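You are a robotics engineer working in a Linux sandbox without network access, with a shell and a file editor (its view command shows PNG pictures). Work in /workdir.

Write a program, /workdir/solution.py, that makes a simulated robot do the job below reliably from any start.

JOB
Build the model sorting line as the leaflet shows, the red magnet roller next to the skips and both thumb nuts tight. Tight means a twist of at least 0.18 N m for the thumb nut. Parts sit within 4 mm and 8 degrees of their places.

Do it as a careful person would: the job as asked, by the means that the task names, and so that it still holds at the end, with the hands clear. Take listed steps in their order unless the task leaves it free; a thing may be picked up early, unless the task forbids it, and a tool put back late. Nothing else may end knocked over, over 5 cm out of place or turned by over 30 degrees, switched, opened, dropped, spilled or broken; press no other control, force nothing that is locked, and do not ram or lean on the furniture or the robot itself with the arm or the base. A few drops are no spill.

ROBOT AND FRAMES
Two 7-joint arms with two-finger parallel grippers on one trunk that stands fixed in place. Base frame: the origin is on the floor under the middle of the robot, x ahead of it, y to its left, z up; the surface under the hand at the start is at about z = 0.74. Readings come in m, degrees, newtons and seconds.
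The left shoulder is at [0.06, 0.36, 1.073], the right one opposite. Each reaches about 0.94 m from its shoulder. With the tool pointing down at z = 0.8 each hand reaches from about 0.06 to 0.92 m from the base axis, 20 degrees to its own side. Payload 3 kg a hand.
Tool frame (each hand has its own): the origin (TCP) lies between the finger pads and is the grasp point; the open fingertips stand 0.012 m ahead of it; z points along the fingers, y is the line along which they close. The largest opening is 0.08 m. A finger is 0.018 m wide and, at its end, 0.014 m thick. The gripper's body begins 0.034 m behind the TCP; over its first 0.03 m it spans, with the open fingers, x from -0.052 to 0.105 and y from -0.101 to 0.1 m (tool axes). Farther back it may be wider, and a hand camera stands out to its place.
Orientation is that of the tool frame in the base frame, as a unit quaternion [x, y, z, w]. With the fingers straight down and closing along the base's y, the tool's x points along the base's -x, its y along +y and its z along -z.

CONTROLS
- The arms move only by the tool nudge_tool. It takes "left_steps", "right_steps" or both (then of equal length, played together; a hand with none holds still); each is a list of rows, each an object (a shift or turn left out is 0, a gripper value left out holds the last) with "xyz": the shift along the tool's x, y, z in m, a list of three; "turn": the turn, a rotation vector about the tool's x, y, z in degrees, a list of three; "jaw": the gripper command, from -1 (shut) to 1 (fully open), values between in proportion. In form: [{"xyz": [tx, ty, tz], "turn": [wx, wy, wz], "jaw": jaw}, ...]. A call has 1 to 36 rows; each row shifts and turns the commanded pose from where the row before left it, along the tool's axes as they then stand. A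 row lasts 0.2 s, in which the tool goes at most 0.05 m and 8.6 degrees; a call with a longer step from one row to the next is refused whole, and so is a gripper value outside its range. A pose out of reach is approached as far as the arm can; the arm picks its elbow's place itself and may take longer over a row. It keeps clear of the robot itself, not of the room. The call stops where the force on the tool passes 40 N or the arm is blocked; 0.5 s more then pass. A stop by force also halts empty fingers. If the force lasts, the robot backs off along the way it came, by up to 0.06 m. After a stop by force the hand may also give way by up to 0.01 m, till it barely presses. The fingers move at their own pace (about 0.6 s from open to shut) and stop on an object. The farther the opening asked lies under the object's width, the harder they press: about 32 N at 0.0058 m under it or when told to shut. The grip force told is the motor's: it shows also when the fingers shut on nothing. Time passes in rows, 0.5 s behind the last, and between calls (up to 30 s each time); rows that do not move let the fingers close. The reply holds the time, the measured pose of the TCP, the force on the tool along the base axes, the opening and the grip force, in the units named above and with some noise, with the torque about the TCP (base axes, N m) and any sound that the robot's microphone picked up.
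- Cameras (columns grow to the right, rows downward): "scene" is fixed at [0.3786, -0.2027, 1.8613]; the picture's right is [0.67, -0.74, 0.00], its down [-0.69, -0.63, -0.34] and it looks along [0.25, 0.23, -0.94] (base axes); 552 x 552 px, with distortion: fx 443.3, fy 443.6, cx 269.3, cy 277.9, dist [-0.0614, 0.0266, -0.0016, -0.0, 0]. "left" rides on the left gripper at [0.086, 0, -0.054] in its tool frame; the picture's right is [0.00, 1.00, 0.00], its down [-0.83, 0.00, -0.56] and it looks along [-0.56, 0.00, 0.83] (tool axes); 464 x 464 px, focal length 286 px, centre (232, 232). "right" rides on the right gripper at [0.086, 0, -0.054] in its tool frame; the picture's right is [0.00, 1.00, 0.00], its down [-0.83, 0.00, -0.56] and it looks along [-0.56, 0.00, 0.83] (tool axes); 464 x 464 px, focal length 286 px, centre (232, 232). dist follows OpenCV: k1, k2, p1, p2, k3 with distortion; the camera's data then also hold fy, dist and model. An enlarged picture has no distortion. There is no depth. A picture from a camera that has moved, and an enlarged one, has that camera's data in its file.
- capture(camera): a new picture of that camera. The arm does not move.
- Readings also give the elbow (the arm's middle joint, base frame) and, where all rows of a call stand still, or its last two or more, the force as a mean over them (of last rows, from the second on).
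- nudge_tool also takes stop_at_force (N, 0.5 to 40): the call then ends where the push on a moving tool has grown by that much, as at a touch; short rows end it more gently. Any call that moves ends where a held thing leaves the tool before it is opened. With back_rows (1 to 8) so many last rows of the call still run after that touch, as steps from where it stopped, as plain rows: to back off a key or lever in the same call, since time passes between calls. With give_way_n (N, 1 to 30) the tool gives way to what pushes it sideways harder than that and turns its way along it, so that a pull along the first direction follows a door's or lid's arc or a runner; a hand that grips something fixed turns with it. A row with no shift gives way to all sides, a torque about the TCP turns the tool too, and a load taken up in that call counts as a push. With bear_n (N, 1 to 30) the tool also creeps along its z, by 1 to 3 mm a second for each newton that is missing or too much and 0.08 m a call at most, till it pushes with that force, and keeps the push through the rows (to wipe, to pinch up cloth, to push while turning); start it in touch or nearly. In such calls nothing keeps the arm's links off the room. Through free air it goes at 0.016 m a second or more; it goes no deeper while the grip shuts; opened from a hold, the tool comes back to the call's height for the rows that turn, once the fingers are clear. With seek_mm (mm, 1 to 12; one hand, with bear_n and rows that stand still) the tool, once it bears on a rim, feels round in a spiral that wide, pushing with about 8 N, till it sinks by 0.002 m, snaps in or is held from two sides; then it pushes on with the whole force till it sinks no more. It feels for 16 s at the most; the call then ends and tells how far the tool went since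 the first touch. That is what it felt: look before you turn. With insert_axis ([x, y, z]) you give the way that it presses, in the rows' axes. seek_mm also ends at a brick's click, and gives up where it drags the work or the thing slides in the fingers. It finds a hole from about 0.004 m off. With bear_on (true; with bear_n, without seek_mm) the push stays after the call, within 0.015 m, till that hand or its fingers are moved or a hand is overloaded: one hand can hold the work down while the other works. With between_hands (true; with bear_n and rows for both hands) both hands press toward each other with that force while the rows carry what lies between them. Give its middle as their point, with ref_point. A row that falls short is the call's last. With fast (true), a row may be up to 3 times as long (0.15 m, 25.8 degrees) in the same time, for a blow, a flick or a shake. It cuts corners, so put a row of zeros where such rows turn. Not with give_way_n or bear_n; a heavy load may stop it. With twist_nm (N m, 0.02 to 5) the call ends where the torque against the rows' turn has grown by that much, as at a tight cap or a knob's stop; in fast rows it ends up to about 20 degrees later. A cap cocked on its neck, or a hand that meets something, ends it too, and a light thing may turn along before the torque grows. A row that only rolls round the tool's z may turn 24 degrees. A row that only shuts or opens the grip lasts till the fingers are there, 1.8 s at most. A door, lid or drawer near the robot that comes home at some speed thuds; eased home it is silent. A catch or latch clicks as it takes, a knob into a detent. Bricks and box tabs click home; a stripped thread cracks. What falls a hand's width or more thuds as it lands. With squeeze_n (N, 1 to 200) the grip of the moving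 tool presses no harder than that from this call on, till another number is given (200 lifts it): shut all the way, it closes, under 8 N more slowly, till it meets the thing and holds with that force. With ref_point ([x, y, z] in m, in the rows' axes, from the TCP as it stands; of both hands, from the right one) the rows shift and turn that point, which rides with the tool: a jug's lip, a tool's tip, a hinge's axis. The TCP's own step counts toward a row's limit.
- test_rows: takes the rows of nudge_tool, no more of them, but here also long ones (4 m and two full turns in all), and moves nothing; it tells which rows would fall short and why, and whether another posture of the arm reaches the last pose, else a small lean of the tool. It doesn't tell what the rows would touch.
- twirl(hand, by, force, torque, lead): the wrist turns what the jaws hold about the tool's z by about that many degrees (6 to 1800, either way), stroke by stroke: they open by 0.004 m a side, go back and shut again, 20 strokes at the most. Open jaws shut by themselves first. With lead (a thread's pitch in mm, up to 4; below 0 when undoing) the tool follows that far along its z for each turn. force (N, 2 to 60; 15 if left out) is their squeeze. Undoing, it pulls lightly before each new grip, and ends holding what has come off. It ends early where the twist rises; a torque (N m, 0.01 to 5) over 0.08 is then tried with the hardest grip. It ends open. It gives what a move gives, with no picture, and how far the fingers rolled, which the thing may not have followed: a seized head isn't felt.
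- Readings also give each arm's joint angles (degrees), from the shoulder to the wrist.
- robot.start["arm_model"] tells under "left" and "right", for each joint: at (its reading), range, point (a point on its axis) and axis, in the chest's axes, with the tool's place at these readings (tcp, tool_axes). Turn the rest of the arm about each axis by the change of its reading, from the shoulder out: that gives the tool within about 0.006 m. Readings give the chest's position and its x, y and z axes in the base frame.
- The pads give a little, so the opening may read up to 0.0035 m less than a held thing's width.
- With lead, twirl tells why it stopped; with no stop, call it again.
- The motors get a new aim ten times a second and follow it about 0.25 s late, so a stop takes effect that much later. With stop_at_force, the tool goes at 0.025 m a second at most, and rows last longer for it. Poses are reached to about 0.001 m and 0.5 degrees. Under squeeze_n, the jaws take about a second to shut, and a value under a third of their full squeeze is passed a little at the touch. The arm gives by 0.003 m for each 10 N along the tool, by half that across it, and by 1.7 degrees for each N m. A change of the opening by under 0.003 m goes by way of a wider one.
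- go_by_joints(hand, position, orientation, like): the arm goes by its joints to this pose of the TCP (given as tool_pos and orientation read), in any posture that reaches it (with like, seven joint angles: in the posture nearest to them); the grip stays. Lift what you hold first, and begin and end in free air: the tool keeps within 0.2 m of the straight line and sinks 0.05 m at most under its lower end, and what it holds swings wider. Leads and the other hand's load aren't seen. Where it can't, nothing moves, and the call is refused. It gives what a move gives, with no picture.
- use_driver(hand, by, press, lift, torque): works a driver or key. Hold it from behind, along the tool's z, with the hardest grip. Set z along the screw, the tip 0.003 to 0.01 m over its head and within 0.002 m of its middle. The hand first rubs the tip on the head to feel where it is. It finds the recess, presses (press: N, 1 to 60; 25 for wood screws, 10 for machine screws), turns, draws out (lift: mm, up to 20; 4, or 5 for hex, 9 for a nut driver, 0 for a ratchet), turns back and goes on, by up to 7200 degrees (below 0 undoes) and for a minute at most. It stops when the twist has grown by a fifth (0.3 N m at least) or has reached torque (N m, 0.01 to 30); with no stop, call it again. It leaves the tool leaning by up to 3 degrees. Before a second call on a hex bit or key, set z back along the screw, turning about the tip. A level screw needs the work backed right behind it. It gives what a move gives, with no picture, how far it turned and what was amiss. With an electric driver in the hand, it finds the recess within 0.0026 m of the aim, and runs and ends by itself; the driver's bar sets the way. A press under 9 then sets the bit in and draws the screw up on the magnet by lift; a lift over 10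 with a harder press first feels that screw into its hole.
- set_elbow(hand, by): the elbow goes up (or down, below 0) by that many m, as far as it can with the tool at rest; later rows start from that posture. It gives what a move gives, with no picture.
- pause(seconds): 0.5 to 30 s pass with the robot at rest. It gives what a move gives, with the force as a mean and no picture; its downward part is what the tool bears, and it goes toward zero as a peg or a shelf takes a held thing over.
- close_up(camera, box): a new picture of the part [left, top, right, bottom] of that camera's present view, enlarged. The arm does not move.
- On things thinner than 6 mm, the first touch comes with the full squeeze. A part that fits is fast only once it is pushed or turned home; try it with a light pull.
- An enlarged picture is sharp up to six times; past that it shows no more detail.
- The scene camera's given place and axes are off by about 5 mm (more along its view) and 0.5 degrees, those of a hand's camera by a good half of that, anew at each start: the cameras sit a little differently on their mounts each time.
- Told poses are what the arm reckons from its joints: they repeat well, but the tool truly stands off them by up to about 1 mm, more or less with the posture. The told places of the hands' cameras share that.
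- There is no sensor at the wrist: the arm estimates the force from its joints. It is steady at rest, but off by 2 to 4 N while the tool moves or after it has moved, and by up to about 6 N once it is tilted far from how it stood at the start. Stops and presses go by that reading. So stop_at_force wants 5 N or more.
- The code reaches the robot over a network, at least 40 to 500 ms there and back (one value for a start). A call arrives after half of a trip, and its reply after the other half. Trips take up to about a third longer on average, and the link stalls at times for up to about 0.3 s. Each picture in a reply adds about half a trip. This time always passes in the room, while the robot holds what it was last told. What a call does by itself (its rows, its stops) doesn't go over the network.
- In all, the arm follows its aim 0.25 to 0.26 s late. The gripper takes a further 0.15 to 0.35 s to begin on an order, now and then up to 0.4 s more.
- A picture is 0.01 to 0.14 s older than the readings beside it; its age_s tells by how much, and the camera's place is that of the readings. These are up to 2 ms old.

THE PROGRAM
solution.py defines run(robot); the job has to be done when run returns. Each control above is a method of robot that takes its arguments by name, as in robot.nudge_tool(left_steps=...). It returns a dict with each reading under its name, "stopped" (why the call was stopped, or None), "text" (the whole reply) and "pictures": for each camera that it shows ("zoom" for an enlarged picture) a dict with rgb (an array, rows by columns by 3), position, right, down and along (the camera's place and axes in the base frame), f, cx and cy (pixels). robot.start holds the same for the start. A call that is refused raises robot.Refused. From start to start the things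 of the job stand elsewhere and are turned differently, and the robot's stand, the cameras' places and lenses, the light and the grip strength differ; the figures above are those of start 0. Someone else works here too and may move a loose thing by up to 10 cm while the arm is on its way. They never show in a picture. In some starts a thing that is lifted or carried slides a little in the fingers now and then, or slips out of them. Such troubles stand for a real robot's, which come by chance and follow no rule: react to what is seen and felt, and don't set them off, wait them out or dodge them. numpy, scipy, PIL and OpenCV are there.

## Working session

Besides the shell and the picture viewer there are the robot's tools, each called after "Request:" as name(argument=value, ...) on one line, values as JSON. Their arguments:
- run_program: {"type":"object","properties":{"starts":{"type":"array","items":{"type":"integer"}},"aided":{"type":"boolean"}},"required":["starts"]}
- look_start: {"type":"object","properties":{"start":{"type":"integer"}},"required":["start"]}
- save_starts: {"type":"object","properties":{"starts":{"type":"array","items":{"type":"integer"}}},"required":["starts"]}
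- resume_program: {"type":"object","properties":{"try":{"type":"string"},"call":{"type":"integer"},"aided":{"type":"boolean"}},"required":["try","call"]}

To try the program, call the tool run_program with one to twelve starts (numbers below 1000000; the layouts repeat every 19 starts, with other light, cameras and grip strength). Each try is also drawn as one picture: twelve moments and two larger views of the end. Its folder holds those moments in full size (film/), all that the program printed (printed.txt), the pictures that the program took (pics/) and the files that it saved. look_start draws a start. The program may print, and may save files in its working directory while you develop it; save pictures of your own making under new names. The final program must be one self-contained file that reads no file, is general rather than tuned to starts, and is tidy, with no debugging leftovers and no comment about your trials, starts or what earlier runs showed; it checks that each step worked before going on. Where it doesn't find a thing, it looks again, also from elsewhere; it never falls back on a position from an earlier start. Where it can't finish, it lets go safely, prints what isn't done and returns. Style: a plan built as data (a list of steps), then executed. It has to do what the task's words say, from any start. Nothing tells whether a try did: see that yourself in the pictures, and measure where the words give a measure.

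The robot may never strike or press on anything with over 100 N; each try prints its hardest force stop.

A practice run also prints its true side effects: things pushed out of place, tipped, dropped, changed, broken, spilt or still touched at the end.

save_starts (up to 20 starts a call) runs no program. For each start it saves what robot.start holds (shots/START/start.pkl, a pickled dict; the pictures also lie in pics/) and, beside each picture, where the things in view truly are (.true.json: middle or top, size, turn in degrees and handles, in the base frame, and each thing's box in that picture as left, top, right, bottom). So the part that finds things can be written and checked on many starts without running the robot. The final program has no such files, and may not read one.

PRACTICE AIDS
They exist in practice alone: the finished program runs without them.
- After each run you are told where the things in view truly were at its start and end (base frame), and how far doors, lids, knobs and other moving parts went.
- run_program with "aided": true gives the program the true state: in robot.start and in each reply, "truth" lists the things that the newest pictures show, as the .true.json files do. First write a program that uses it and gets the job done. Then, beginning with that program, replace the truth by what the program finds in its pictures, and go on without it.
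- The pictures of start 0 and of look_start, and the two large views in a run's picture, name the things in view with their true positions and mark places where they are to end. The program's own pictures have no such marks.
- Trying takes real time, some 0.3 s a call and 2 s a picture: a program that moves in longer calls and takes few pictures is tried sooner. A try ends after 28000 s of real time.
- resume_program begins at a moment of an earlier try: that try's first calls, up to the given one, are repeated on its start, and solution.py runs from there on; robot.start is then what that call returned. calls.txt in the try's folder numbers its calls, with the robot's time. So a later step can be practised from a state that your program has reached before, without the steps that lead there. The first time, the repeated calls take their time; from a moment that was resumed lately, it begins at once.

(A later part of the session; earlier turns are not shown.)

```bash
cd /workdir; ls; wc -l src/*; cat mk.sh; cat src/00_head.py src/10_geometry.py src/20_shapes.py
```

```text
__pycache__
dev
mk.sh
pics
runs
shots
solution.py
src
start0
work
    18 src/00_head.py
   235 src/10_geometry.py
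   232 src/20_shapes.py
   283 src/30_vision.py
   263 src/40_arm.py
   266 src/50_bench.py
   254 src/60_planner.py
   439 src/70_job.py
  1990 total
#!/bin/bash
# mk.sh [extra dev files]: builds solution.py with hooks; "mk.sh final" builds it without
cd /workdir
if [ "$1" = final ]; then cat src/[0-9]*.py > solution.py; else cat src/[0-9]*.py dev/hooks.py "$@" > solution.py; fi
python3 -m py_compile solution.py
"""Builds the model sorting line.

Each part is found by fitting its shape to the hand cameras' pictures, taken with a grasp that
suits both where it lies and where it goes, measured again in the fingers, and set into its
place under a force limit. The order of work is the leaflet's, listed in PLAN.
"""

import contextlib
import copy
import functools
import itertools
from typing import NamedTuple

import cv2
import numpy as np
from scipy.spatial import ConvexHull
from scipy.spatial.transform import Rotation

# ---------------------------------------------------------------------------
# Geometry
# ---------------------------------------------------------------------------

MM = 0.001
X, Y, Z = np.eye(3)


def pose(position=(0, 0, 0), rotation=None):
    """A rigid motion as a 4 x 4 matrix."""
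    result = np.eye(4)
    result[:3, 3] = position
    if rotation is not None:
        result[:3, :3] = rotation
    return result


def shift(x=0.0, y=0.0, z=0.0):
    """A translation given in mm."""
    return pose(np.array([x, y, z]) * MM)


def turn(axis, degrees):
    return pose(rotation=Rotation.from_rotvec(unit(axis) * np.radians(degrees)).as_matrix())


def inverse(motion):
    return pose(-motion[:3, :3].T @ motion[:3, 3], motion[:3, :3].T)


def moved(motion, points):
    return np.asarray(points) @ motion[:3, :3].T + motion[:3, 3]


def from_twist(twist):
    return pose(twist[:3], Rotation.from_rotvec(twist[3:]).as_matrix())


def to_twist(motion):
    return np.r_[motion[:3, 3], Rotation.from_matrix(motion[:3, :3]).as_rotvec()]


def unit(vectors):
    vectors = np.asarray(vectors, float)
    return vectors / np.maximum(np.linalg.norm(vectors, axis=-1, keepdims=True), 1e-12)


def angle_between(a, b):
    return float(np.degrees(np.arccos(np.clip(unit(a) @ unit(b), -1, 1))))


def gap(a, b):
    """Distance (m) and turn (degrees) between two poses."""
    twist = to_twist(inverse(a) @ b)
    return float(np.linalg.norm(twist[:3])), float(np.degrees(np.linalg.norm(twist[3:])))


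def turned_about(motion, rotation, centre=None):
    """The pose after a base-frame rotation about a point, by default its own origin."""
    centre = motion[:3, 3] if centre is None else centre
    return pose(centre) @ rotation @ pose(-centre) @ motion


def aligning(a, b):
    """The smallest rotation that takes direction a to direction b."""
    axis = np.cross(a, b)
    if np.linalg.norm(axis) < 1e-9:
        axis = np.cross(a, X if abs(unit(a)[0]) < 0.9 else Y)
    return turn(axis, angle_between(a, b))


def lifted(motion, mm):
    return shift(z=mm) @ motion


def wrapped(degrees):
    return (degrees + 180) % 360 - 180


def ramp(values, zero, one):
    return np.clip((values - zero) / (one - zero), 0, 1)


def firmness(mm, degrees, frame=np.eye(4)):
    """The inverse covariance of a pose that may be off so far along and about the axes of a frame on it."""
    back = inverse(frame)
    carry = np.kron(np.eye(2), back[:3, :3])
    carry[:3, 3:] = np.cross(back[:3, 3], back[:3, :3].T).T
    carry /= np.r_[np.broadcast_to(mm, 3) * MM, np.radians(np.broadcast_to(degrees, 3))][:, None]
    return carry.T @ carry


class Solid:
    """A convex piece of a thing, made from corner points given in mm."""

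    def __init__(self, corners, paint=None):
        corners = np.asarray(corners, float) * MM
        hull = ConvexHull(corners)
        self.paint = paint
        self.corners = corners[hull.vertices]
        self.planes = hull.equations[np.unique(hull.equations.round(5), axis=0, return_index=True)[1]]
        self.triangles = corners[hull.simplices]
        self.edges = []
        for face, neighbours in enumerate(hull.neighbors):
            for opposite, other in enumerate(neighbours):
                normals = hull.equations[[face, other], :3]
                if other > face and normals[0] @ normals[1] < 0.99999:
                    self.edges.append((*corners[np.delete(hull.simplices[face], opposite)], *normals))

    def blocks(self, eye, points):
        """Which of the straight lines from the eye to the points pass through the solid."""
        near = self.planes[:, :3] @ eye + self.planes[:, 3]
        far = points @ self.planes[:, :3].T + self.planes[:, 3]
        with np.errstate(divide="ignore", invalid="ignore"):
            crossing = near / (near - far)
        enter = np.where(near > 0, np.where(far < 0, crossing, 2), 0).max(axis=1)
        leave = np.where((near <= 0) & (far > 0), crossing, 1).min(axis=1)
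        return enter < leave

    def skin(self):
        """Points that cover the surface."""
        patches, spacing = [], 3 * MM
        for triangle in self.triangles:
            sides = np.linalg.norm(triangle - np.roll(triangle, 1, axis=0), axis=1)
            a, b, apex = np.roll(triangle, 1 - sides.argmin(), axis=0)
            for level in np.linspace(0, 1, int(sides.max() / spacing) + 2):
                across = np.linspace(0, 1, int(sides.min() * level / spacing) + 2)[:, None]
                patches.append(apex + level * (a + across * (b - a) - apex))
        points = np.vstack([self.corners] + patches)
        return points[np.unique(np.round(points / (0.7 * spacing)).astype(int), axis=0, return_index=True)[1]]


def box(xs, ys, zs, paint=None, radius=0.0):
    """A box between the given limits, its edges rounded by the radius."""
    ball = unit([d for d in itertools.product((0, 0.4, 1), repeat=3) if max(d) == 1]) if radius else np.zeros((1, 3))
    corners = []
    for sides in itertools.product((0, 1), repeat=3):
        outward = np.array(sides) * 2 - 1
        corner = np.array([sorted(limits)[side] for limits, side in zip((xs, ys, zs), sides)])
        corners.append(corner + (ball - 1) * outward * radius)
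    return Solid(np.vstack(corners), paint)


def extruded(outline, axis, limits, paint=None):
    """A convex outline in the two other axes, drawn out along one axis."""
    return Solid([np.insert(np.array(point, float), axis, limit) for point in outline for limit in limits], paint)


def circle(radius, centre=(0, 0), sides=32):
    angles = np.arange(sides) * 2 * np.pi / sides
    return np.c_[np.cos(angles), np.sin(angles)] * radius + centre


def rectangle(xs, ys):
    return np.array([(xs[0], ys[0]), (xs[1], ys[0]), (xs[1], ys[1]), (xs[0], ys[1])], float)


def lathed(profile, axis=2, centre=(0, 0), paint=None, sides=32):
    """A convex body of revolution from (radius, height) pairs."""
    return Solid([np.insert(point, axis, height) for radius, height in profile
                  for point in circle(radius, centre, sides)], paint)


class Shape:
    """A thing's solids, and sample points on the edges that a camera can find.

    Outline samples lie between two faces of a painted solid. Rim samples lie round an
    opening (outline, height, facing up or down) whose inside looks darker than its face.
    Steps are edges (two ends, two normals) behind which the same paint lies in shade.
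    A hollow thing has a body of its own, which the fingers have to keep clear of.
    """

    def __init__(self, solids, openings=(), body=None, steps=(), spacing=1.5 * MM):
        self.solids, self.body, self.steps = solids, body or solids, steps
        self.corners = np.vstack([solid.corners for solid in solids])
        self.centre = (self.corners.min(axis=0) + self.corners.max(axis=0)) / 2
        self.radius = np.linalg.norm(self.corners - self.centre, axis=1).max()
        edges = [(*edge, solid.paint) for solid in solids if solid.paint for edge in solid.edges]
        edges += [(*edge, "step") for edge in steps]
        for outline, height, facing in openings:
            points = np.c_[outline, np.full(len(outline), height)] * MM
            for a, b in zip(points, np.roll(points, -1, axis=0)):
                edges.append((a, b, Z * facing, unit(np.cross(b - a, Z)), "rim"))
        rows, paints = [], []
        for a, b, first, second, paint in edges:
            length = np.linalg.norm(b - a)
            count = max(1, round(length / spacing))
            for fraction in (np.arange(count) + 0.5) / count:
                rows.append(np.r_[a + fraction * (b - a), (b - a) / length, first, second, length / count])
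                paints.append(paint)
        rows = np.array(rows).reshape(-1, 13)
        self.points, self.tangents, self.first, self.second = np.split(rows[:, :12], 4, axis=1)
        self.lengths, self.paints = rows[:, 12], np.array(paints)

    def blocks(self, eye, points, paint=None):
        hit = np.zeros(len(points), bool)
        rays = points - eye
        along = np.clip((self.centre - eye) @ rays.T / (rays * rays).sum(axis=1), 0, 1)
        close = np.linalg.norm(eye + along[:, None] * rays - self.centre, axis=1) < self.radius
        if close.any():
            for solid in self.solids:
                if paint is None or solid.paint == paint:
                    hit[close] |= solid.blocks(eye, points[close])
        return hit


class Obstacles:
    """Placed shapes that a moving one is to keep clear of."""

    def __init__(self, items):
        solids = [(solid, place) for shape, place in items for solid in shape.body]
        self.planes = [solid.planes @ inverse(place) for solid, place in solids]
        corners = [moved(place, solid.corners) for solid, place in solids]
        self.low = np.array([points.min(axis=0) for points in corners]).reshape(-1, 3)
        self.high = np.array([points.max(axis=0) for points in corners]).reshape(-1, 3)

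    def clearance(self, items, enough):
        """The least gap (m) to the placed shapes, counted up to enough."""
        least = enough
        for solid, place in ((solid, place) for shape, place in items for solid in shape.body):
            corners = moved(place, solid.corners)
            near = (self.low < corners.max(axis=0) + least) & (self.high > corners.min(axis=0) - least)
            near = np.flatnonzero(near.all(axis=1))
            skin = moved(place, solid.skin) if len(near) else None
            for index in near:
                points = skin[((skin > self.low[index] - least) & (skin < self.high[index] + least)).all(axis=1)]
                if len(points):
                    planes = self.planes[index]
                    least = min(least, (points @ planes[:, :3].T + planes[:, 3]).max(axis=1).min())
                if least <= 0:
                    return 0.0
        return least


# ---------------------------------------------------------------------------
# The gripper and the kit (sizes in mm)
# ---------------------------------------------------------------------------

COLOURS = {
    "blue": (22, 52, 112), "teal": (10, 125, 120), "green": (45, 120, 30), "yellow": (200, 155, 10),
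    "orange": (215, 105, 12), "red": (190, 35, 25), "black": (30, 30, 30), "white": (180, 166, 147),
    "slate": (80, 87, 92), "wood": (194, 160, 109),
}

DOWN = np.diag([-1.0, 1.0, -1.0, 1.0])
NOMINAL_MOUNT = shift(86, 0, -53.7) @ turn(Y, -34.22) @ turn(Z, 90)
WIDEST = 80 * MM

PAD_SIDE = [(side * x, z) for side in (-1, 1) for x, z in ((9, -5), (9, 8), (8.4, 10.1), (7, 11.5), (5, 12))]
OPEN_PADS = Shape([extruded(PAD_SIDE, 1, (side * 40, side * 49.5), "black") for side in (-1, 1)], spacing=0.7 * MM)
SHANK = Solid([(x, y, z) for half, ys, z in ((9.5, (8, 14), -4), (10.5, (13, 25.5), -25), (10.5, (13, 25.5), -35))
               for x in (-half, half) for y in ys])
FINGER = Shape([extruded(PAD_SIDE, 1, (0, 14)), SHANK])
HAND = Shape([
    box((-20, 20), (-103, 103), (-108, -34)),
    box((-52, -20), (-17, 17), (-81, -43)),
    extruded([(110, -67), (95, -46), (72, -61), (87, -82)], 1, (-13, 13)),
    extruded([(20, -102), (20, -90), (80, -66), (84, -76)], 1, (-5, 5)),
    box((-45, 45), (-105, 105), (-152, -105)),
    lathed([(46, -105), (65, -150), (65, -290)], sides=12),
])


def fingers(tool, opening):
    return [(FINGER, tool @ turn(Z, side) @ pose(Y * opening / 2)) for side in (0, 180)]


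def gripper(tool, opening):
    return [(HAND, tool), *fingers(tool, opening)]


# The base's own frame lies in the middle of its top, with y toward the chute's end.
SLOT_X, SLOT_Y, SKIP_X, SKIP_Y, CHUTE_Y, STUD_X, STUD_Y = 34, 7, 33, -125, 129, 56, 25
RECESS, STUD_TOP, BOARD_TOP, TABLE_TOP = 10, 107.7, -15, -23
NOTCH_PITCH, NOTCH_FLOOR, FRAME_TOP, PILLAR_TOP, BRIDGE_TOP = 36, 45, 56, 85, 8
SIDES = (1, -1)

RECESSES = {(0, CHUTE_Y): (15.55, 15.55), **{(side * SLOT_X, SLOT_Y): (4.5, 90.6) for side in SIDES},
            **{(side * SKIP_X, SKIP_Y): (28, 23) for side in SIDES}}


@functools.cache
def base_shape(filled=()):
    """The base, without the rims of the recesses that are filled, and with the side frames that stand in it."""
    studs = [lathed([(3, 0), (3, STUD_TOP - 1.5), (1.7, STUD_TOP)], centre=(side * STUD_X, STUD_Y), paint="steel", sides=24)
             for side in SIDES]
    rims = [(rectangle((-a, a), (-b, b)) + centre, 0, 1) for centre, (a, b) in RECESSES.items() if centre not in filled]
    seats = [shift(x, y, -RECESS) for x, y in filled if y == SLOT_Y]
    frames = [Solid(moved(seat, solid.corners) / MM, solid.paint) for seat in seats for solid in FRAME.shape.solids]
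    steps = [(*moved(seat, step[:2]), *step[2:]) for seat in seats for step in FRAME.shape.steps]
    return Shape([box((-72, 72), (-155, 155), (BOARD_TOP, 0), "slate"), *studs, *frames], rims, steps=steps, spacing=2 * MM)


BASE = base_shape()

# The kit's board holds the base between stops, so its holders have fixed places in that frame.
TABLE = Shape([box((-450, 450), (-800, 800), (TABLE_TOP - 30, TABLE_TOP))])
SLAB = Shape([box((-72, 72), (-155, 155), (BOARD_TOP, -RECESS / 2))])
SPECK = Shape([box((-1, 1), (-1, 1), (-1, 1))])
BOARD = Shape([box((-91, 210), (-393, 407), (TABLE_TOP, BOARD_TOP))])
HOLDERS = Shape(
    [box(xs, ys, (BOARD_TOP, top)) for xs, ys, top in (
        ((106, 195), (193, 391), -3), ((-12, -4), (190, 393), 0), ((54, 62), (190, 393), 0),
        ((136, 187), (-243, -192), -5), ((6, 14), (-382, -338), -7), ((76, 84), (-382, -338), -7))]
    + [box((x * 50, x * 81), (y * 135, y * 164), (BOARD_TOP, -7)) for x in SIDES for y in SIDES])
LABEL = Shape([box((-83, -65), (284, 393), (BOARD_TOP, BOARD_TOP + 0.2))])

# The leaflet leans behind the board, somewhere along its far edge.
LEAFLET_WIDTH, LEAFLET_FACE = 420, np.array([320, 0, 120]) * MM
LEAFLET = Shape([extruded([(228, TABLE_TOP), (228, -18), (262, 0), (385, 245), (440, TABLE_TOP)], 1,
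                          [side * (LEAFLET_WIDTH / 2 + 12) for side in SIDES])])


class Grasp(NamedTuple):
    tool: np.ndarray  # the tool's pose in the part's frame
    width: float
    cost: float
    makeshift: bool = False  # it serves to fetch or turn the part, but not to set it in


def pinches(points, closing, width, approach=-Z, cost=0.0, pitches=(0, 12, 25, 38, 47)):
    """Grasps at the points, either way round and pitched about the line on which the fingers close."""
    axes = np.c_[np.cross(closing, approach), closing, approach]
    return [Grasp(pose(np.array(point) * MM, axes) @ turn(Z, flip) @ shift(z=4) @ turn(Y, pitch) @ shift(z=-4),
                  width * MM, cost + abs(pitch) / 40)
            for point in points for flip in (0, 180) for pitch in sorted({*pitches, *(-p for p in pitches)})]


def makeshifts(*arguments, **options):
    return [grasp._replace(makeshift=True) for grasp in pinches(*arguments, cost=0.5, **options)]


def turns(axis, count, centre=(0, 0, 0)):
    return [shift(*centre) @ turn(axis, 360 * k / count) @ inverse(shift(*centre)) for k in range(count)]


class Kind:
    """A kind of part: how it looks, may lie and may be held.

    Twins are the motions that leave it looking the same and aliases those that nearly do. Rests
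    are the directions in its own frame that may point up, and spindle is the axis of a round part.
    """

    def __init__(self, name, shape, twins, rests, grasps, spindle=None, aliases=()):
        self.name, self.shape, self.twins, self.grasps = name, shape, np.array(twins), grasps
        self.spindle, self.aliases = spindle, aliases
        self.over = turns(X, 2, shape.centre / MM)[1]
        self.paint = shape.solids[0].paint
        self.rests = [unit(up) for up in rests]

    def resting(self, attitude, spot):
        """The part's pose, turned so, with its middle over the spot and its lowest point as high."""
        middle, lowest = moved(attitude, self.shape.centre), moved(attitude, self.shape.corners)[:, 2].min()
        return pose(spot - np.r_[middle[:2], lowest]) @ attitude

    def off_rest(self, place):
        """By how many degrees a pose is tilted from the nearest way of lying."""
        ups = np.vstack([self.twins[:, :3, :3] @ up for up in self.rests])
        return angle_between(ups[np.argmax(ups @ place[2, :3])], place[2, :3])

    def righted(self, place):
        """The same pose; a round part that is lying is rolled so that its z or y faces up."""
        if self.spindle is None or abs(place[2, :3] @ self.spindle) > 0.9:
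            return place
        up = place[2, :3] - self.spindle * (place[2, :3] @ self.spindle)
        return place @ aligning(Y if self.spindle @ Z else Z, up)

    def nearest_twin(self, place, aim):
        """The twin of the aim that lies closest to a pose."""
        twins = aim @ self.twins
        aim = twins[np.einsum("kij,ij->k", twins[:, :3, :3], place[:3, :3]).argmax()]
        if self.spindle is not None:
            aim = aim @ from_twist(np.r_[0, 0, 0, self.spindle * (to_twist(inverse(aim) @ place)[3:] @ self.spindle)])
        return aim

    def off_seat(self, place, seat):
        """How far (m) and by how many degrees a pose is from a seat; a nut may be turned in any way about its stud."""
        seat = self.nearest_twin(place, seat)
        angle = angle_between(place[:3, 2], seat[:3, 2]) if self is NUT else gap(place, seat)[1]
        return np.linalg.norm(moved(place, self.shape.centre) - moved(seat, self.shape.centre)), angle


def frame_shape():
    cuts = [-90] + [k * NOTCH_PITCH + side * 3.75 for k in range(-2, 3) for side in (-1, 1)] + [90]
    teeth = []
    for a, b in zip(cuts[::2], cuts[1::2]):
        tops = [(y - np.sign(y - (a + b) / 2) * 1.9 * (abs(y) < 90), FRAME_TOP) for y in (a, b)]
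        outline = tops + [(y, z) for y in (a, b) for z in (NOTCH_FLOOR - 1, FRAME_TOP - 2.5)]
        teeth.append(extruded(outline, 0, (-3.85, 3.85), "blue"))
    steps = [(a * (0.7, 1, 1), b * (0.7, 1, 1), *normals) for tooth in teeth for a, b, *normals in tooth.edges
             if a[0] != b[0] and a[2] > (FRAME_TOP - 3) * MM and abs(a[1]) < 85 * MM]
    return Shape([box((-3.85, 3.85), (-90, 90), (0, NOTCH_FLOOR), "blue")] + teeth, steps=steps, spacing=1 * MM)


def roller(name, paint):
    drum = lathed([(9.1, -28), (10, -27.1), (10, 27.1), (9.1, 28)], 0, paint=paint)
    axles = [lathed([(2.8, side * 28), (2.8, side * 41)], 0, paint="steel", sides=16) for side in SIDES]
    grasps = (pinches([(x, 0, 3.5) for x in (0, 6, -6)], Y, 20, pitches=(0, 12))
              + makeshifts([(x, 0, 5) for x in (0, 20, -20)], Y, 20, pitches=(0, 25, 38))
              + makeshifts([(0, y, 16) for y in (0, 4)], X, 56, pitches=(0,)))
    return Kind(name, Shape([drum] + axles), [a @ b for a in turns(X, 36) for b in turns(Z, 2)], [Z], grasps, X)


def skip(name, paint):
    levels = ((25.2, 20.4, 2.6, 0), (26.75, 21.9, 4.2, 1.6), (27.1, 22, 4.2, 39.3), (26.4, 21.3, 3.5, 40))
    hull = Solid([(*(point + np.sign(point.round(6)) * (a - radius, b - radius)), z) for a, b, radius, z in levels
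                  for point in moved(turn(Z, 9), np.c_[circle(radius, sides=20), np.zeros(20)])[:, :2]], paint)
    walls = ([box((side * 24.2, side * 27), (-22, 22), (0, 40)) for side in SIDES]
             + [box((-27, 27), (side * 19.3, side * 22), (0, 40)) for side in SIDES] + [box((-27, 27), (-22, 22), (0, 3))])
    grasps = (pinches([(0, 0, 36)], Y, 44) + pinches([(0, 0, 36)], X, 54)
              + pinches([(0, 20.65, 37)], Y, 2.7, cost=0.3, pitches=(0, 12, 25))
              + pinches([(25.6, 0, 37)], X, 2.8, cost=0.3, pitches=(0, 12, 25))
              + makeshifts([(0, 0, 4)], Y, 44, Z) + makeshifts([(0, 0, 4)], X, 54, Z)
              + makeshifts([(22, 0, 12)], Y, 44, -X) + makeshifts([(0, 17, 12)], X, 54, -Y))
    return Kind(name, Shape([hull], [(rectangle((-24.2, 24.2), (-19.3, 19.3)), 40, 1)], walls),
                turns(Z, 2), [Z, X, Y, -Z], grasps, aliases=[turn(Z, 90)])


BASE_PLATE = Kind("base", BASE, turns(Z, 1), [Z], [])
FRAME = Kind("side frame", frame_shape(), turns(Z, 2), [Z, X],
             [grasp for y in (18, 45, 54, 64) for grasp in pinches([(0, y, 48)], X, 8, cost=y / 200, pitches=(0, 12))]
             + makeshifts([(9.9, y, 28) for y in (-54, -18, 18, 54)], Z, FRAME_TOP, -X, pitches=(0,))
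             + makeshifts([(11.3, y, 28) for y in (-54, 54)], Z, FRAME_TOP, -X, pitches=(12, 25)),
             aliases=[shift(y=side * NOTCH_PITCH) for side in SIDES])
ROLLER, MAGNET_ROLLER = roller("black roller", "black"), roller("red magnet roller", "red")
YELLOW_SKIP, GREEN_SKIP = skip("yellow skip", "yellow"), skip("green skip", "green")
CHUTE = Kind(
    "feed chute",
    Shape([box((-14.9, 14.9), (-14.9, 14.9), (0, 62.5), "orange", 1),
           extruded([(25.8, 62.3), (25.8, 86), (-29.7, 63.8), (-29.7, 62.3)], 0, (-22, 22), "orange")]
          + [extruded([(25.8, 62.3), (25.8, 98.7), (-29.7, 77), (-29.7, 62.3)], 0, (side * 22, side * 25), "orange")
             for side in SIDES]),
    turns(Z, 1), [Z, (1, 0, 0.16), (-1, 0, 0.16), (0, -1, 0.17), (0, 1, 0.24), (0, 0.39, -1)],
    pinches([(0, 2, 79), (0, 12, 82)], X, 50) + pinches([(side * 23, -2, 74) for side in SIDES], Y, 55.5, cost=1.5)
    + [grasp for closing in (X, Y) for height, pitches in ((14, range(0, 140, 15)), (30, (60, 75, 90, 105)), (45, (60, 75, 90)))
       for grasp in makeshifts([(0, 0, height)], closing, 29.8, Z, pitches=pitches)],
    aliases=turns(Z, 4)[1:])
PILLAR = Kind(
    "pillar",
    Shape([lathed([(10, 0), (10, PILLAR_TOP)], paint="white")],
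          [(circle(3.5, sides=16), PILLAR_TOP, 1), (circle(3.5, sides=16), 0, -1)]),
    [a @ b for a in turns(Z, 24) for b in turns(X, 2, (0, 0, PILLAR_TOP / 2))], [Z, Y],
    pinches([(0, 0, 81)], X, 20) + pinches([(0, 3, 81)], X, 20, cost=0.5, pitches=(38, 47))
    + makeshifts([(0, 4, 12), (0, 4, 35), (0, 7, 5)], X, 20, -Y, pitches=(0, 25, 45)), Z)
BRIDGE = Kind(
    "camera bridge",
    Shape([box((-70, 70), (-12.9, 12.9), (0, BRIDGE_TOP), "teal"), box((-17, 17), (-12, 12), (BRIDGE_TOP, 26), "black", 3),
           lathed([(7, 0), (7, -4), (6, -5)], paint="black", sides=24)],
          [(circle(3.85, (side * STUD_X, 0), 16), height, facing) for side in SIDES
           for height, facing in ((BRIDGE_TOP, 1), (0, -1))]),
    turns(Z, 2), [Z, Y, -Z],
    pinches([(0, 0, 22)], Y, 24) + pinches([(0, 0, 22)], X, 34)
    + pinches([(0, side * 5, 24.5) for side in SIDES], X, 34, cost=0.3, pitches=(38, 47, 55))
    + makeshifts([(x, 0, z) for x in (40, 58) for z in (12, 15)], Y, 25.8)
    + makeshifts([(x, 0, -2) for x in (0, 40)], Y, 25.8, Z)
    + makeshifts([(side * 58, 6, 4) for side in SIDES], Z, BRIDGE_TOP, -Y, pitches=(0, 25)))
FLATS = turn(Z, 15)[:3, 1]
NUT = Kind(
    "thumb nut",
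    Shape([lathed([(15, 4.5), (15, 16)], paint="black", sides=12), lathed([(7, 0), (7, 4.5)], paint="black", sides=24)],
          [(circle(3.35, sides=16), 16, 1), (circle(3.35, sides=16), 0, -1)], spacing=1 * MM),
    turns(Z, 12), [Z, (0.55, 0.15, 0.82), (0.97, 0.26, 0), -Z],
    pinches([(0, 0, 16.5)], FLATS, 29) + pinches([(0, 0, 20)], FLATS, 29, cost=0.4)
    + makeshifts([(0, 0, 1.5), (0, 0, -1)], FLATS, 29, Z) + makeshifts([FLATS * 6 + Z * 8], Z, 16, -FLATS, pitches=(0,)))
```

```bash
cd /workdir; cat src/70_job.py
```

```text
# ---------------------------------------------------------------------------
# The job
# ---------------------------------------------------------------------------

class Step(NamedTuple):
    stage: int  # the leaflet's number
    action: str  # a method of Job
    kind: Kind
    where: str
    seat: np.ndarray  # the pose that the part is to have in the base's frame
    depth: float  # how far (mm) it goes down from where it meets its holder


NOTCH_SEAT = NOTCH_FLOOR - RECESS + 2.8
NUT_SEAT, THREAD, PITCH = PILLAR_TOP + BRIDGE_TOP, 6.2, 1.0
TIGHT, CHECKED = 0.35, 0.28  # N m, the twist that a nut is given and the one that it has to bear afterward
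ENDS = (("far", 1), ("near", -1))
PLAN = [
    *(Step(2, "fit", FRAME, f"in the {end} slot", shift(side * SLOT_X, SLOT_Y, -RECESS), RECESS) for end, side in ENDS),
    *(Step(3, "fit", kind, f"in notch {k + 1} from the skips", shift(0, SLOT_Y + (k - 2) * NOTCH_PITCH, NOTCH_SEAT),
           FRAME_TOP - NOTCH_FLOOR) for k, kind in enumerate([MAGNET_ROLLER] + 4 * [ROLLER])),
    Step(4, "fit", YELLOW_SKIP, "in the far pocket", shift(SKIP_X, SKIP_Y, -RECESS), RECESS),
    Step(4, "fit", GREEN_SKIP, "in the near pocket", shift(-SKIP_X, SKIP_Y, -RECESS), RECESS),
    Step(4, "fit", CHUTE, "in the square pocket", shift(0, CHUTE_Y, -RECESS), RECESS),
    *(Step(5, "fit", PILLAR, f"over the {end} stud", shift(side * STUD_X, STUD_Y, 0), STUD_TOP) for end, side in ENDS),
    Step(6, "fit", BRIDGE, "on the pillars", shift(0, STUD_Y, PILLAR_TOP), STUD_TOP - PILLAR_TOP),
    *(Step(7, "fit", NUT, f"on the {end} stud", shift(side * STUD_X, STUD_Y, NUT_SEAT + THREAD),
           STUD_TOP - NUT_SEAT - THREAD) for end, side in ENDS),
    *(Step(7, "tighten", NUT, f"on the {end} stud", shift(side * STUD_X, STUD_Y, NUT_SEAT), THREAD) for end, side in ENDS),
]

FIRST_LOOKS = [(0.63, 0.0), (0.55, 0.0), (0.63, 0.15), (0.63, -0.15), (0.5, 0.25), (0.5, -0.25)]
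SURVEY_SPOTS = [(70, 290), (40, -270), (150, -340), (140, -90), (-100, -300), (20, -450), (140, 130), (-130, 0),
                (-100, 300), (20, 480), (0, 0), (230, -300), (-250, -200), (-250, 200)]
SURVEY_ANGLES = [(12, 0), (8, 70), (8, -70), (-12, 0)]
AWKWARD = 4.0  # the cost of a move from which on it pays to make room for it
TRIES = 14


class Impasse(Exception):
    """The job cannot be finished."""


class Job:
    def __init__(self, robot):
        self.arms = [Arm(robot, "right"), Arm(robot, "left")]
        self.bench, self.level = Bench(), 0.748
        self.todo, self.not_found = list(PLAN), 0
        self.setbacks, self.tried = [], []  # those of the present step, and the grasps tried in it
        self.patience = 0  # at how many setbacks the held part is put down, to be gripped anew

    def arm_for(self, point):
        return self.arms[int(point[1] > self.bench.base[1, 3] + 0.05)]

    def other(self, arm):
        return self.arms[arm is self.arms[0]]

    def holder(self):
        return next((arm for arm in self.arms if arm.held), None)

    # -- getting about --------------------------------------------------------

    def go(self, arm, goal, opening=None, within=4):
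        bench = self.bench.under(self.other(arm).bulk())
        arm.move(free_way(bench, arm, goal, max(arm.opening, opening or 0)), within, opening=opening)

    def travel(self, arm, goal, opening=None, within=4):
        self.park(self.other(arm))
        if arm.cramped:
            arm.unwind(lifted(self.rest(arm), 60))
        self.go(arm, goal, opening, within)

    def rest(self, arm):
        return pose((0.42, arm.side * 0.53, self.level + 0.26)) @ turn(Z, -arm.side * 55) @ DOWN

    def park(self, arm):
        if gap(arm.tool, self.rest(arm))[0] > 0.07:
            self.go(arm, self.rest(arm), within=10)

    def face(self, arm, point, distance, pitch, yaw):
        """Points an open hand's camera at a point, more aslant if it is far off; says if that could be done."""
        for slant in (0, 12, 24, 36):
            tool = viewpoint(point, distance, pitch - slant, yaw)
            crowded = Obstacles(self.bench.standing()).clearance(gripper(tool, WIDEST), 25 * MM) < 25 * MM
            if arm.strain(tool) < 1 and not crowded:
                with contextlib.suppress(Setback):
                    self.travel(arm, tool, WIDEST, within=10)
                    return True
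        return False

    # -- finding things -------------------------------------------------------

    def get_bearings(self):
        """Finds the base with each camera, calibrates the camera on it, makes the arms agree on it, and finds the leaflet."""
        first, second = self.arms
        if not self.find_base(first):
            raise Impasse("the base was not found")
        base = self.bench.base
        if not self.find_base(second):
            raise Impasse("the second camera did not find the base")
        second.offset = base[:3, 3] - self.bench.base[:3, 3]
        second.call("pause", seconds=0.5)
        self.bench.base = self.bench.first_base = base
        if not any(self.face(arm, moved(base, LEAFLET_FACE), 0.46, -30, 0) and self.bench.find_leaflet(arm.look())
                   for arm in (second, first)):
            raise Impasse("the leaflet could not be looked at")

    def find_base(self, arm):
        """Looks for the base from one spot after another, and says whether it was found."""
        bench, mount = self.bench, arm.mount
        for spot in ([] if bench.base is None else [bench.base[:2, 3]]) + FIRST_LOOKS:
            for _ in range(2):
                view = self.face(arm, (*spot, self.level), 0.31, 8, 0) and arm.look(balance=True)
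                rough = bench.find_base(view, self.level) if view else None
                if rough is None:
                    break
                if np.linalg.norm(rough[:2, 3] - spot) < 0.075:
                    fit = arm.calibrate(view, rough)
                    if fit.support > 0.83:
                        bench.base = bench.first_base = fit.place
                        self.level = moved(fit.place, Z * BOARD_TOP * MM)[2]
                        return True
                    arm.mount = mount
                spot = rough[:2, 3]
        return False

    def survey(self, kinds, angles):
        """Looks from one spot after another, first where a part was last, until none of the kinds is lacking."""
        bench = self.bench
        for pitch, yaw in angles:
            last = [thing.middle for thing in bench.loose if thing.doubted and thing.kind in kinds]
            for point in last + [moved(bench.base, np.array([x, y, 0]) * MM) for x, y in SURVEY_SPOTS]:
                if not any(bench.lacking(kind) for kind in kinds):
                    return
                arm = self.arm_for(point)
                if self.face(arm, np.r_[point[:2], self.level + 0.015], 0.3, pitch, yaw):
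                    bench.scan(arm)

    def look_closer(self, thing):
        """Examines a part, from straight above if others would hide it."""
        def cover(view):
            eye = moved(viewpoint(thing.middle, *view, 0), NOMINAL_MOUNT[:3, 3])
            return round(3 * hidden(eye, moved(thing.place, thing.kind.shape.corners), self.bench.in_sight(thing)).mean())

        arm, views = self.arm_for(thing.middle), sorted(itertools.product((0.2, 0.26), (0, 30)), key=cover)
        if thing in self.bench.loose and any(self.face(arm, thing.middle, *view, 0) for view in views):
            self.bench.examine(arm, thing)

    def take_stock(self, kind):
        """Looks for all that has gone missing, and at length for a kind of which none is at hand."""
        bench = self.bench
        for thing in [thing for thing in bench.loose if thing.doubted]:
            self.look_closer(thing)
        if sum(map(bench.lacking, KIT)) > self.not_found:
            self.survey(KIT, SURVEY_ANGLES[:1])
        for angle in SURVEY_ANGLES[::-1]:
            if not bench.at_hand(kind):
                self.survey([kind], [angle])
        bench.loose = [thing for thing in bench.loose if not thing.doubted]
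        self.not_found = sum(map(bench.lacking, KIT))
        if not bench.at_hand(kind):
            raise Impasse(f"no {kind.name} is to be found")

    # -- taking ---------------------------------------------------------------

    def choose(self, step):
        """The move that serves a step best. Where another part hinders it, that one is dealt with first."""
        bench, seat = self.bench, self.bench.base @ step.seat
        in_way = bench.in_way(step.kind, seat)
        things = [thing for thing in in_way if thing.kind is step.kind][:1] or bench.at_hand(step.kind)
        for thing in in_way:
            if thing not in things:
                if not self.make_room(thing, step):
                    self.drag(thing)
                raise Setback(f"the {thing.kind.name} lies where the {step.kind.name} goes")
        spots = [seat[:3, 3]] + [thing.middle for thing in things]
        near = {np.linalg.norm(other.middle - spots, axis=1).min(): other for other in bench.loose if other not in things}
        near = [near[distance] for distance in sorted(near) if distance < 0.16]
        for planner in (best_move, roundabout) if self.setbacks else (best_move,):
            def plan(*gone):
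                return planner(self.arms, bench.without(*gone), things, seat, self.tried)

            move = plan()
            if move is None or (move.cost > AWKWARD and planner is best_move):
                for other in hindrances(plan, near, move.cost - 2 if move else np.inf):
                    if self.make_room(other, step):
                        raise Setback(f"the {other.kind.name} was in the way")
            if move:
                return move
        stuck = f"no {step.kind.name} can be taken as it was seen to lie"
        if stuck not in self.setbacks:
            for thing in things:
                self.look_closer(thing)
        elif not any(map(self.drag, things)) and not any(self.make_room(other, step) for other in near):
            raise Impasse(stuck)
        raise Setback(stuck)

    def make_room(self, thing, step):
        """Puts a part's own step first, if that belongs to the same stage, or the part aside; says if either can be."""
        for other in self.todo:
            if other.kind is thing.kind is not step.kind and other.stage == step.stage and len(self.setbacks) < 3:
                self.todo.insert(0, self.todo.pop(self.todo.index(other)))
                return True
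        for move in ways_to_take(self.arms, self.bench, thing, self.tried):
            if spare_stance(self.bench, move.arm, Held(thing.kind, move.grasp), [Z, thing.place[2, :3]], margin=3):
                self.take(move)
                return self.put_down(move.arm)
        return False

    def drag(self, thing):
        """Draws a part into the open under the fingertips; says whether there was room for that."""
        plan = best_drag(self.arms, self.bench, thing)
        if plan:
            arm, tool, step = plan
            self.travel(arm, lifted(tool, 15), opening=0, within=2)
            arm.glide([lifted(tool, -6)], step=3, stop_at_force=6)
            pressed = lifted(arm.tool, -1.5)
            arm.glide([pressed, pose(step) @ pressed], step=4, stop_at_force=25)
            thing.place, thing.doubted = pose(step) @ thing.place, True
            arm.move([lifted(arm.tool, 50)], within=5)
        return plan is not None

    def take(self, move):
        (arm, thing, grasp, _), bench, kind = move, self.bench, move.thing.kind
        self.tried.append(grasp)
        for looks in range(4):
            stance = Site(bench, kind, thing.place, thing, margin=2).stance(arm, grasp)
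            if stance is None:
                raise Setback(f"there is no room to take the {kind.name}")
            distance, angle = gap(arm.tool, way_out(stance.tool)[1])
            if looks and distance < 12 * MM and angle < 12:
                break
            self.travel(arm, way_out(stance.tool)[1], stance.opening)
            if not bench.examine(arm, thing):
                raise Setback(f"the {kind.name} is not where it was")
        else:
            raise Setback(f"the {kind.name} is seen in a new place at each look")
        arm.grip(stance.tool, stance.opening, grasp.width)
        bench.loose.remove(thing)
        arm.held, self.patience = Held(kind, grasp), len(self.setbacks) + 2
        arm.glide([lifted(arm.tool, mm) for mm in (3, 7, 12, 20, 35, 50)])
        arm.measure_held(arm.look(), bench.in_sight())

    def put_down(self, arm, upright=False):
        """Sets the held part down where there is room, as nearly upright as it can be; says whether it did."""
        kind, ((_, place),) = arm.held.kind, arm.load()
        stance = spare_stance(self.bench, arm, arm.held, [Z] if upright else [*kind.rests, place[2, :3]], margin=1)
        if stance:
            self.travel(arm, lifted(stance.tool, 20))
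            arm.glide([lifted(stance.tool, -8)], step=3, stop_at_force=6)
            self.release(arm, stance.opening)
        return stance is not None

    def lower_here(self, arm):
        """Sets the held part on whatever is under it."""
        arm.glide([pose(Z * (self.level - arm.tool[2, 3])) @ arm.tool], step=5, stop_at_force=6)
        self.release(arm, arm.opening + 8 * MM)

    def release(self, arm, opening):
        kind, ((_, place),) = arm.held.kind, arm.load()
        self.bench.loose.append(Thing(kind, place, doubted=True))
        arm.let_go(opening)

    def hand_over(self, giver, seat):
        """Passes the held part to the other hand, so that it can go into the seat; says whether it did."""
        bench, taker, kind = self.bench, self.other(giver), giver.held.kind
        plan = best_handover(bench, giver, giver.held, taker, grasps_for(bench, taker, kind, seat))
        if plan:
            self.travel(giver, plan.place @ giver.held.grasp.tool)
            giver.measure_held(giver.look(), [])
            (shape, place), = giver.load()
            self.go(taker, way_out(place @ plan.grasp.tool)[1], plan.taker_opening)
            close = taker.close_up(taker.look(), moved(place, shape.corners))
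            fit = fit_shape(shape, place, [close], firmness(2, 1, pose(shape.centre)), gripper(giver.tool, giver.opening))
            place = fit.place if fit.support > WELL_SEEN else place
            taker.grip(place @ plan.grasp.tool, plan.taker_opening, plan.grasp.width)
            taker.held, self.patience = Held(kind, plan.grasp), len(self.setbacks) + 3
            giver.let_go(plan.giver_opening)
        return plan is not None

    # -- setting in -----------------------------------------------------------

    def seating(self, arm, step, swing=180):
        """The stance that seats the held part. Where there is none, the part has to be gripped anew."""
        (kind, grasp), seat = arm.held, self.bench.base @ step.seat
        stance = None if grasp.makeshift else Site(self.bench, kind, seat, margin=1).stance(arm, grasp, swing=swing)
        if stance is None:
            if not self.put_down(arm, upright=True) and not self.hand_over(arm, seat):
                self.put_down(arm)
            raise Setback(f"the {kind.name} could not go in as it was held")
        return stance

    def aim(self, arm, step):
        """Brings the part over its holder, measures both in one view, and returns the stance that seats it."""
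        bench, astray = self.bench, "the base was not where it had been"
        self.travel(arm, lifted(self.seating(arm, step).tool, step.depth + 22))
        view = arm.look()
        arm.measure_held(view, bench.in_sight())
        holder = moved(bench.base @ lifted(step.seat, step.depth), step.kind.shape.corners * (1, 1, 0))
        if not bench.refit_base([view, arm.close_up(view, holder)], arm.load()) and astray not in self.setbacks:
            self.find_base(self.other(arm))
            raise Setback(astray)
        return self.seating(arm, step, swing=20)

    def lower(self, arm, step, stance):
        """Lowers the part into its holder, feeling for the way in where it is blocked."""
        def above_seat():
            (_, place), = arm.load()
            return (place[2, 3] - self.bench.base[2, 3] - step.seat[2, 3]) / MM

        def target(height):
            """The seating pose at a height, shifted so that the part's foot is right in spite of the wrist's lag."""
            lag = (arm.tool[:3, :3] - stance.tool[:3, :3]) @ moved(inverse(stance.tool), stance.place[:3, 3])
            return pose(-lag * (1, 1, 0) / 2) @ lifted(stance.tool, height)

        arm.move([lifted(stance.tool, step.depth + 9)], step=10)
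        arm.move([target(step.depth + 3)], within=1, step=3)
        for height, pace in [(step.depth - 7, 2), (6, 5)] * (step.depth > 15) + [(-1.5, 2)]:
            if above_seat() < height + 1:
                continue
            blocked = arm.glide([target(height)], step=pace, stop_at_force=8)
            for search in ({}, {"seek_mm": 3}, {}):
                if blocked and above_seat() > max(height, 0) + 2.2:
                    arm.press(8, **search)
            if above_seat() > max(height, 0) + 2.2:
                arm.glide([lifted(arm.tool, step.depth + 12 - above_seat())], step=5)
                raise Setback(f"the {step.kind.name} does not go in")

    def confirm(self, arm, step, thing):
        """Checks by eye, from a second side if need be, that the part stays in its seat with the hand clear."""
        def seated():
            fit = bench.sight(arm.look(), kind, starts, thing)
            thing.place, thing.doubted = fit.place, fit.support < WELL_SEEN
            return bench.adopt(kind, step.seat)

        bench, kind, place = self.bench, step.kind, thing.place
        starts = [kind.nearest_twin(place, bench.base @ step.seat), place, lifted(place, 4)]
        if not (seated() or self.face(arm, thing.middle, 0.22, 0, 0) and seated()):
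            raise Setback(f"the {kind.name} is not seen {step.where}")

    # -- the plan's actions ---------------------------------------------------

    def fit(self, step):
        bench, arm = self.bench, self.holder()
        if arm and (arm.held.kind is not step.kind or len(self.setbacks) >= self.patience):
            self.put_down(arm)
        if self.holder() is None:
            self.take_stock(step.kind)
            if bench.adopt(step.kind, step.seat):
                return
            self.take(self.choose(step))
        arm = self.holder()
        stance = self.aim(arm, step)
        self.lower(arm, step, stance)
        self.release(arm, stance.opening)
        self.confirm(arm, step, bench.loose[-1])

    def tighten(self, step):
        """Runs a nut down its stud, and checks that it ends on the bridge and bears the twist."""
        def height():
            seat = bench.base @ step.seat
            starts = [lifted(seat, mm) @ turn(Z, yaw) for mm in (0, THREAD / 2, THREAD) for yaw in (0, 15)]
            fit = bench.without(nut).sight(arm.look(), NUT, starts)
            if fit.support < WELL_SEEN:
                raise Setback(f"the {NUT.name} is not seen {step.where}")
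            return float(np.clip((fit.place[2, 3] - seat[2, 3]) / MM, 0, THREAD))

        def grip_at(mm):
            tools = lifted(bench.base @ step.seat, mm) @ NUT.twins @ grasp.tool
            return min(tools, key=lambda tool: abs(arm.posture(tool)[1]))

        bench, arm = self.bench, self.arms[len(self.setbacks) // 2 % 2]
        grasp = min(NUT.grasps, key=lambda grasp: grasp.cost)
        opening = grasp.width + 11 * MM
        nut = min(bench.built, key=lambda part: gap(part.seat, step.seat)[0])
        self.travel(arm, way_out(grip_at(THREAD))[1], opening)
        bench.refit_base([arm.look()])
        above = height()
        arm.grip(grip_at(above), opening, grasp.width)
        try:
            arm.nudge([{"turn": [0, 0, 15]}] * 4 + [{}], bear_n=4, twist_nm=TIGHT)  # catches the thread
            arm.screw(above + 1.5, PITCH, TIGHT)
            tight = arm.screw(0.5, PITCH, CHECKED)
        finally:
            arm.let_go(opening)
        if height() > 2 or not tight:
            raise Setback(f"the {NUT.name} {step.where} is not tight")
        nut.seat = step.seat

    # -- running the plan -----------------------------------------------------

    def work(self):
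        """Does the steps in turn, trying again after a setback."""
        while self.todo:
            step = self.todo[0]
            try:
                getattr(self, step.action)(step)
                self.todo, self.setbacks, self.tried = self.todo[1:], [], []
            except Setback as setback:
                print(f"Setback: {setback}")
                self.setbacks.append(str(setback))
                self.note_losses(step)
                if len(self.setbacks) >= TRIES:
                    raise Impasse(setback) from setback

    def note_losses(self, step):
        """Expects a part that left the fingers on the ground below, or in its seat if it was right over that."""
        bench = self.bench
        bench.upset = True
        for arm in self.arms:
            if arm.lost:
                (kind, place), arm.lost = arm.lost, None
                expected = kind.nearest_twin(place, bench.base @ step.seat)
                if kind is not step.kind or np.linalg.norm((expected - place)[:2, 3]) > 4 * MM:
                    expected = kind.resting(pose(rotation=place[:3, :3]), bench.floor_under(moved(place, kind.shape.centre)))
                bench.loose.append(Thing(kind, expected, doubted=True))

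    def finish(self):
        """Puts down what is still held, and takes the hands away."""
        for arm in sorted(self.arms, key=lambda arm: arm.held is None):
            for way in (self.put_down, self.put_down, self.lower_here):
                with contextlib.suppress(Setback):
                    if arm.held:
                        way(arm)
            with contextlib.suppress(Setback):
                self.park(arm)


def run(robot):
    job = Job(robot)
    try:
        job.get_bearings()
        job.work()
    except (Impasse, Setback) as reason:
        print(f"Stopped: {reason}")
    finally:
        job.finish()
    for step in job.todo:
        print(f"Not done: {step.action} the {step.kind.name} {step.where}")
```

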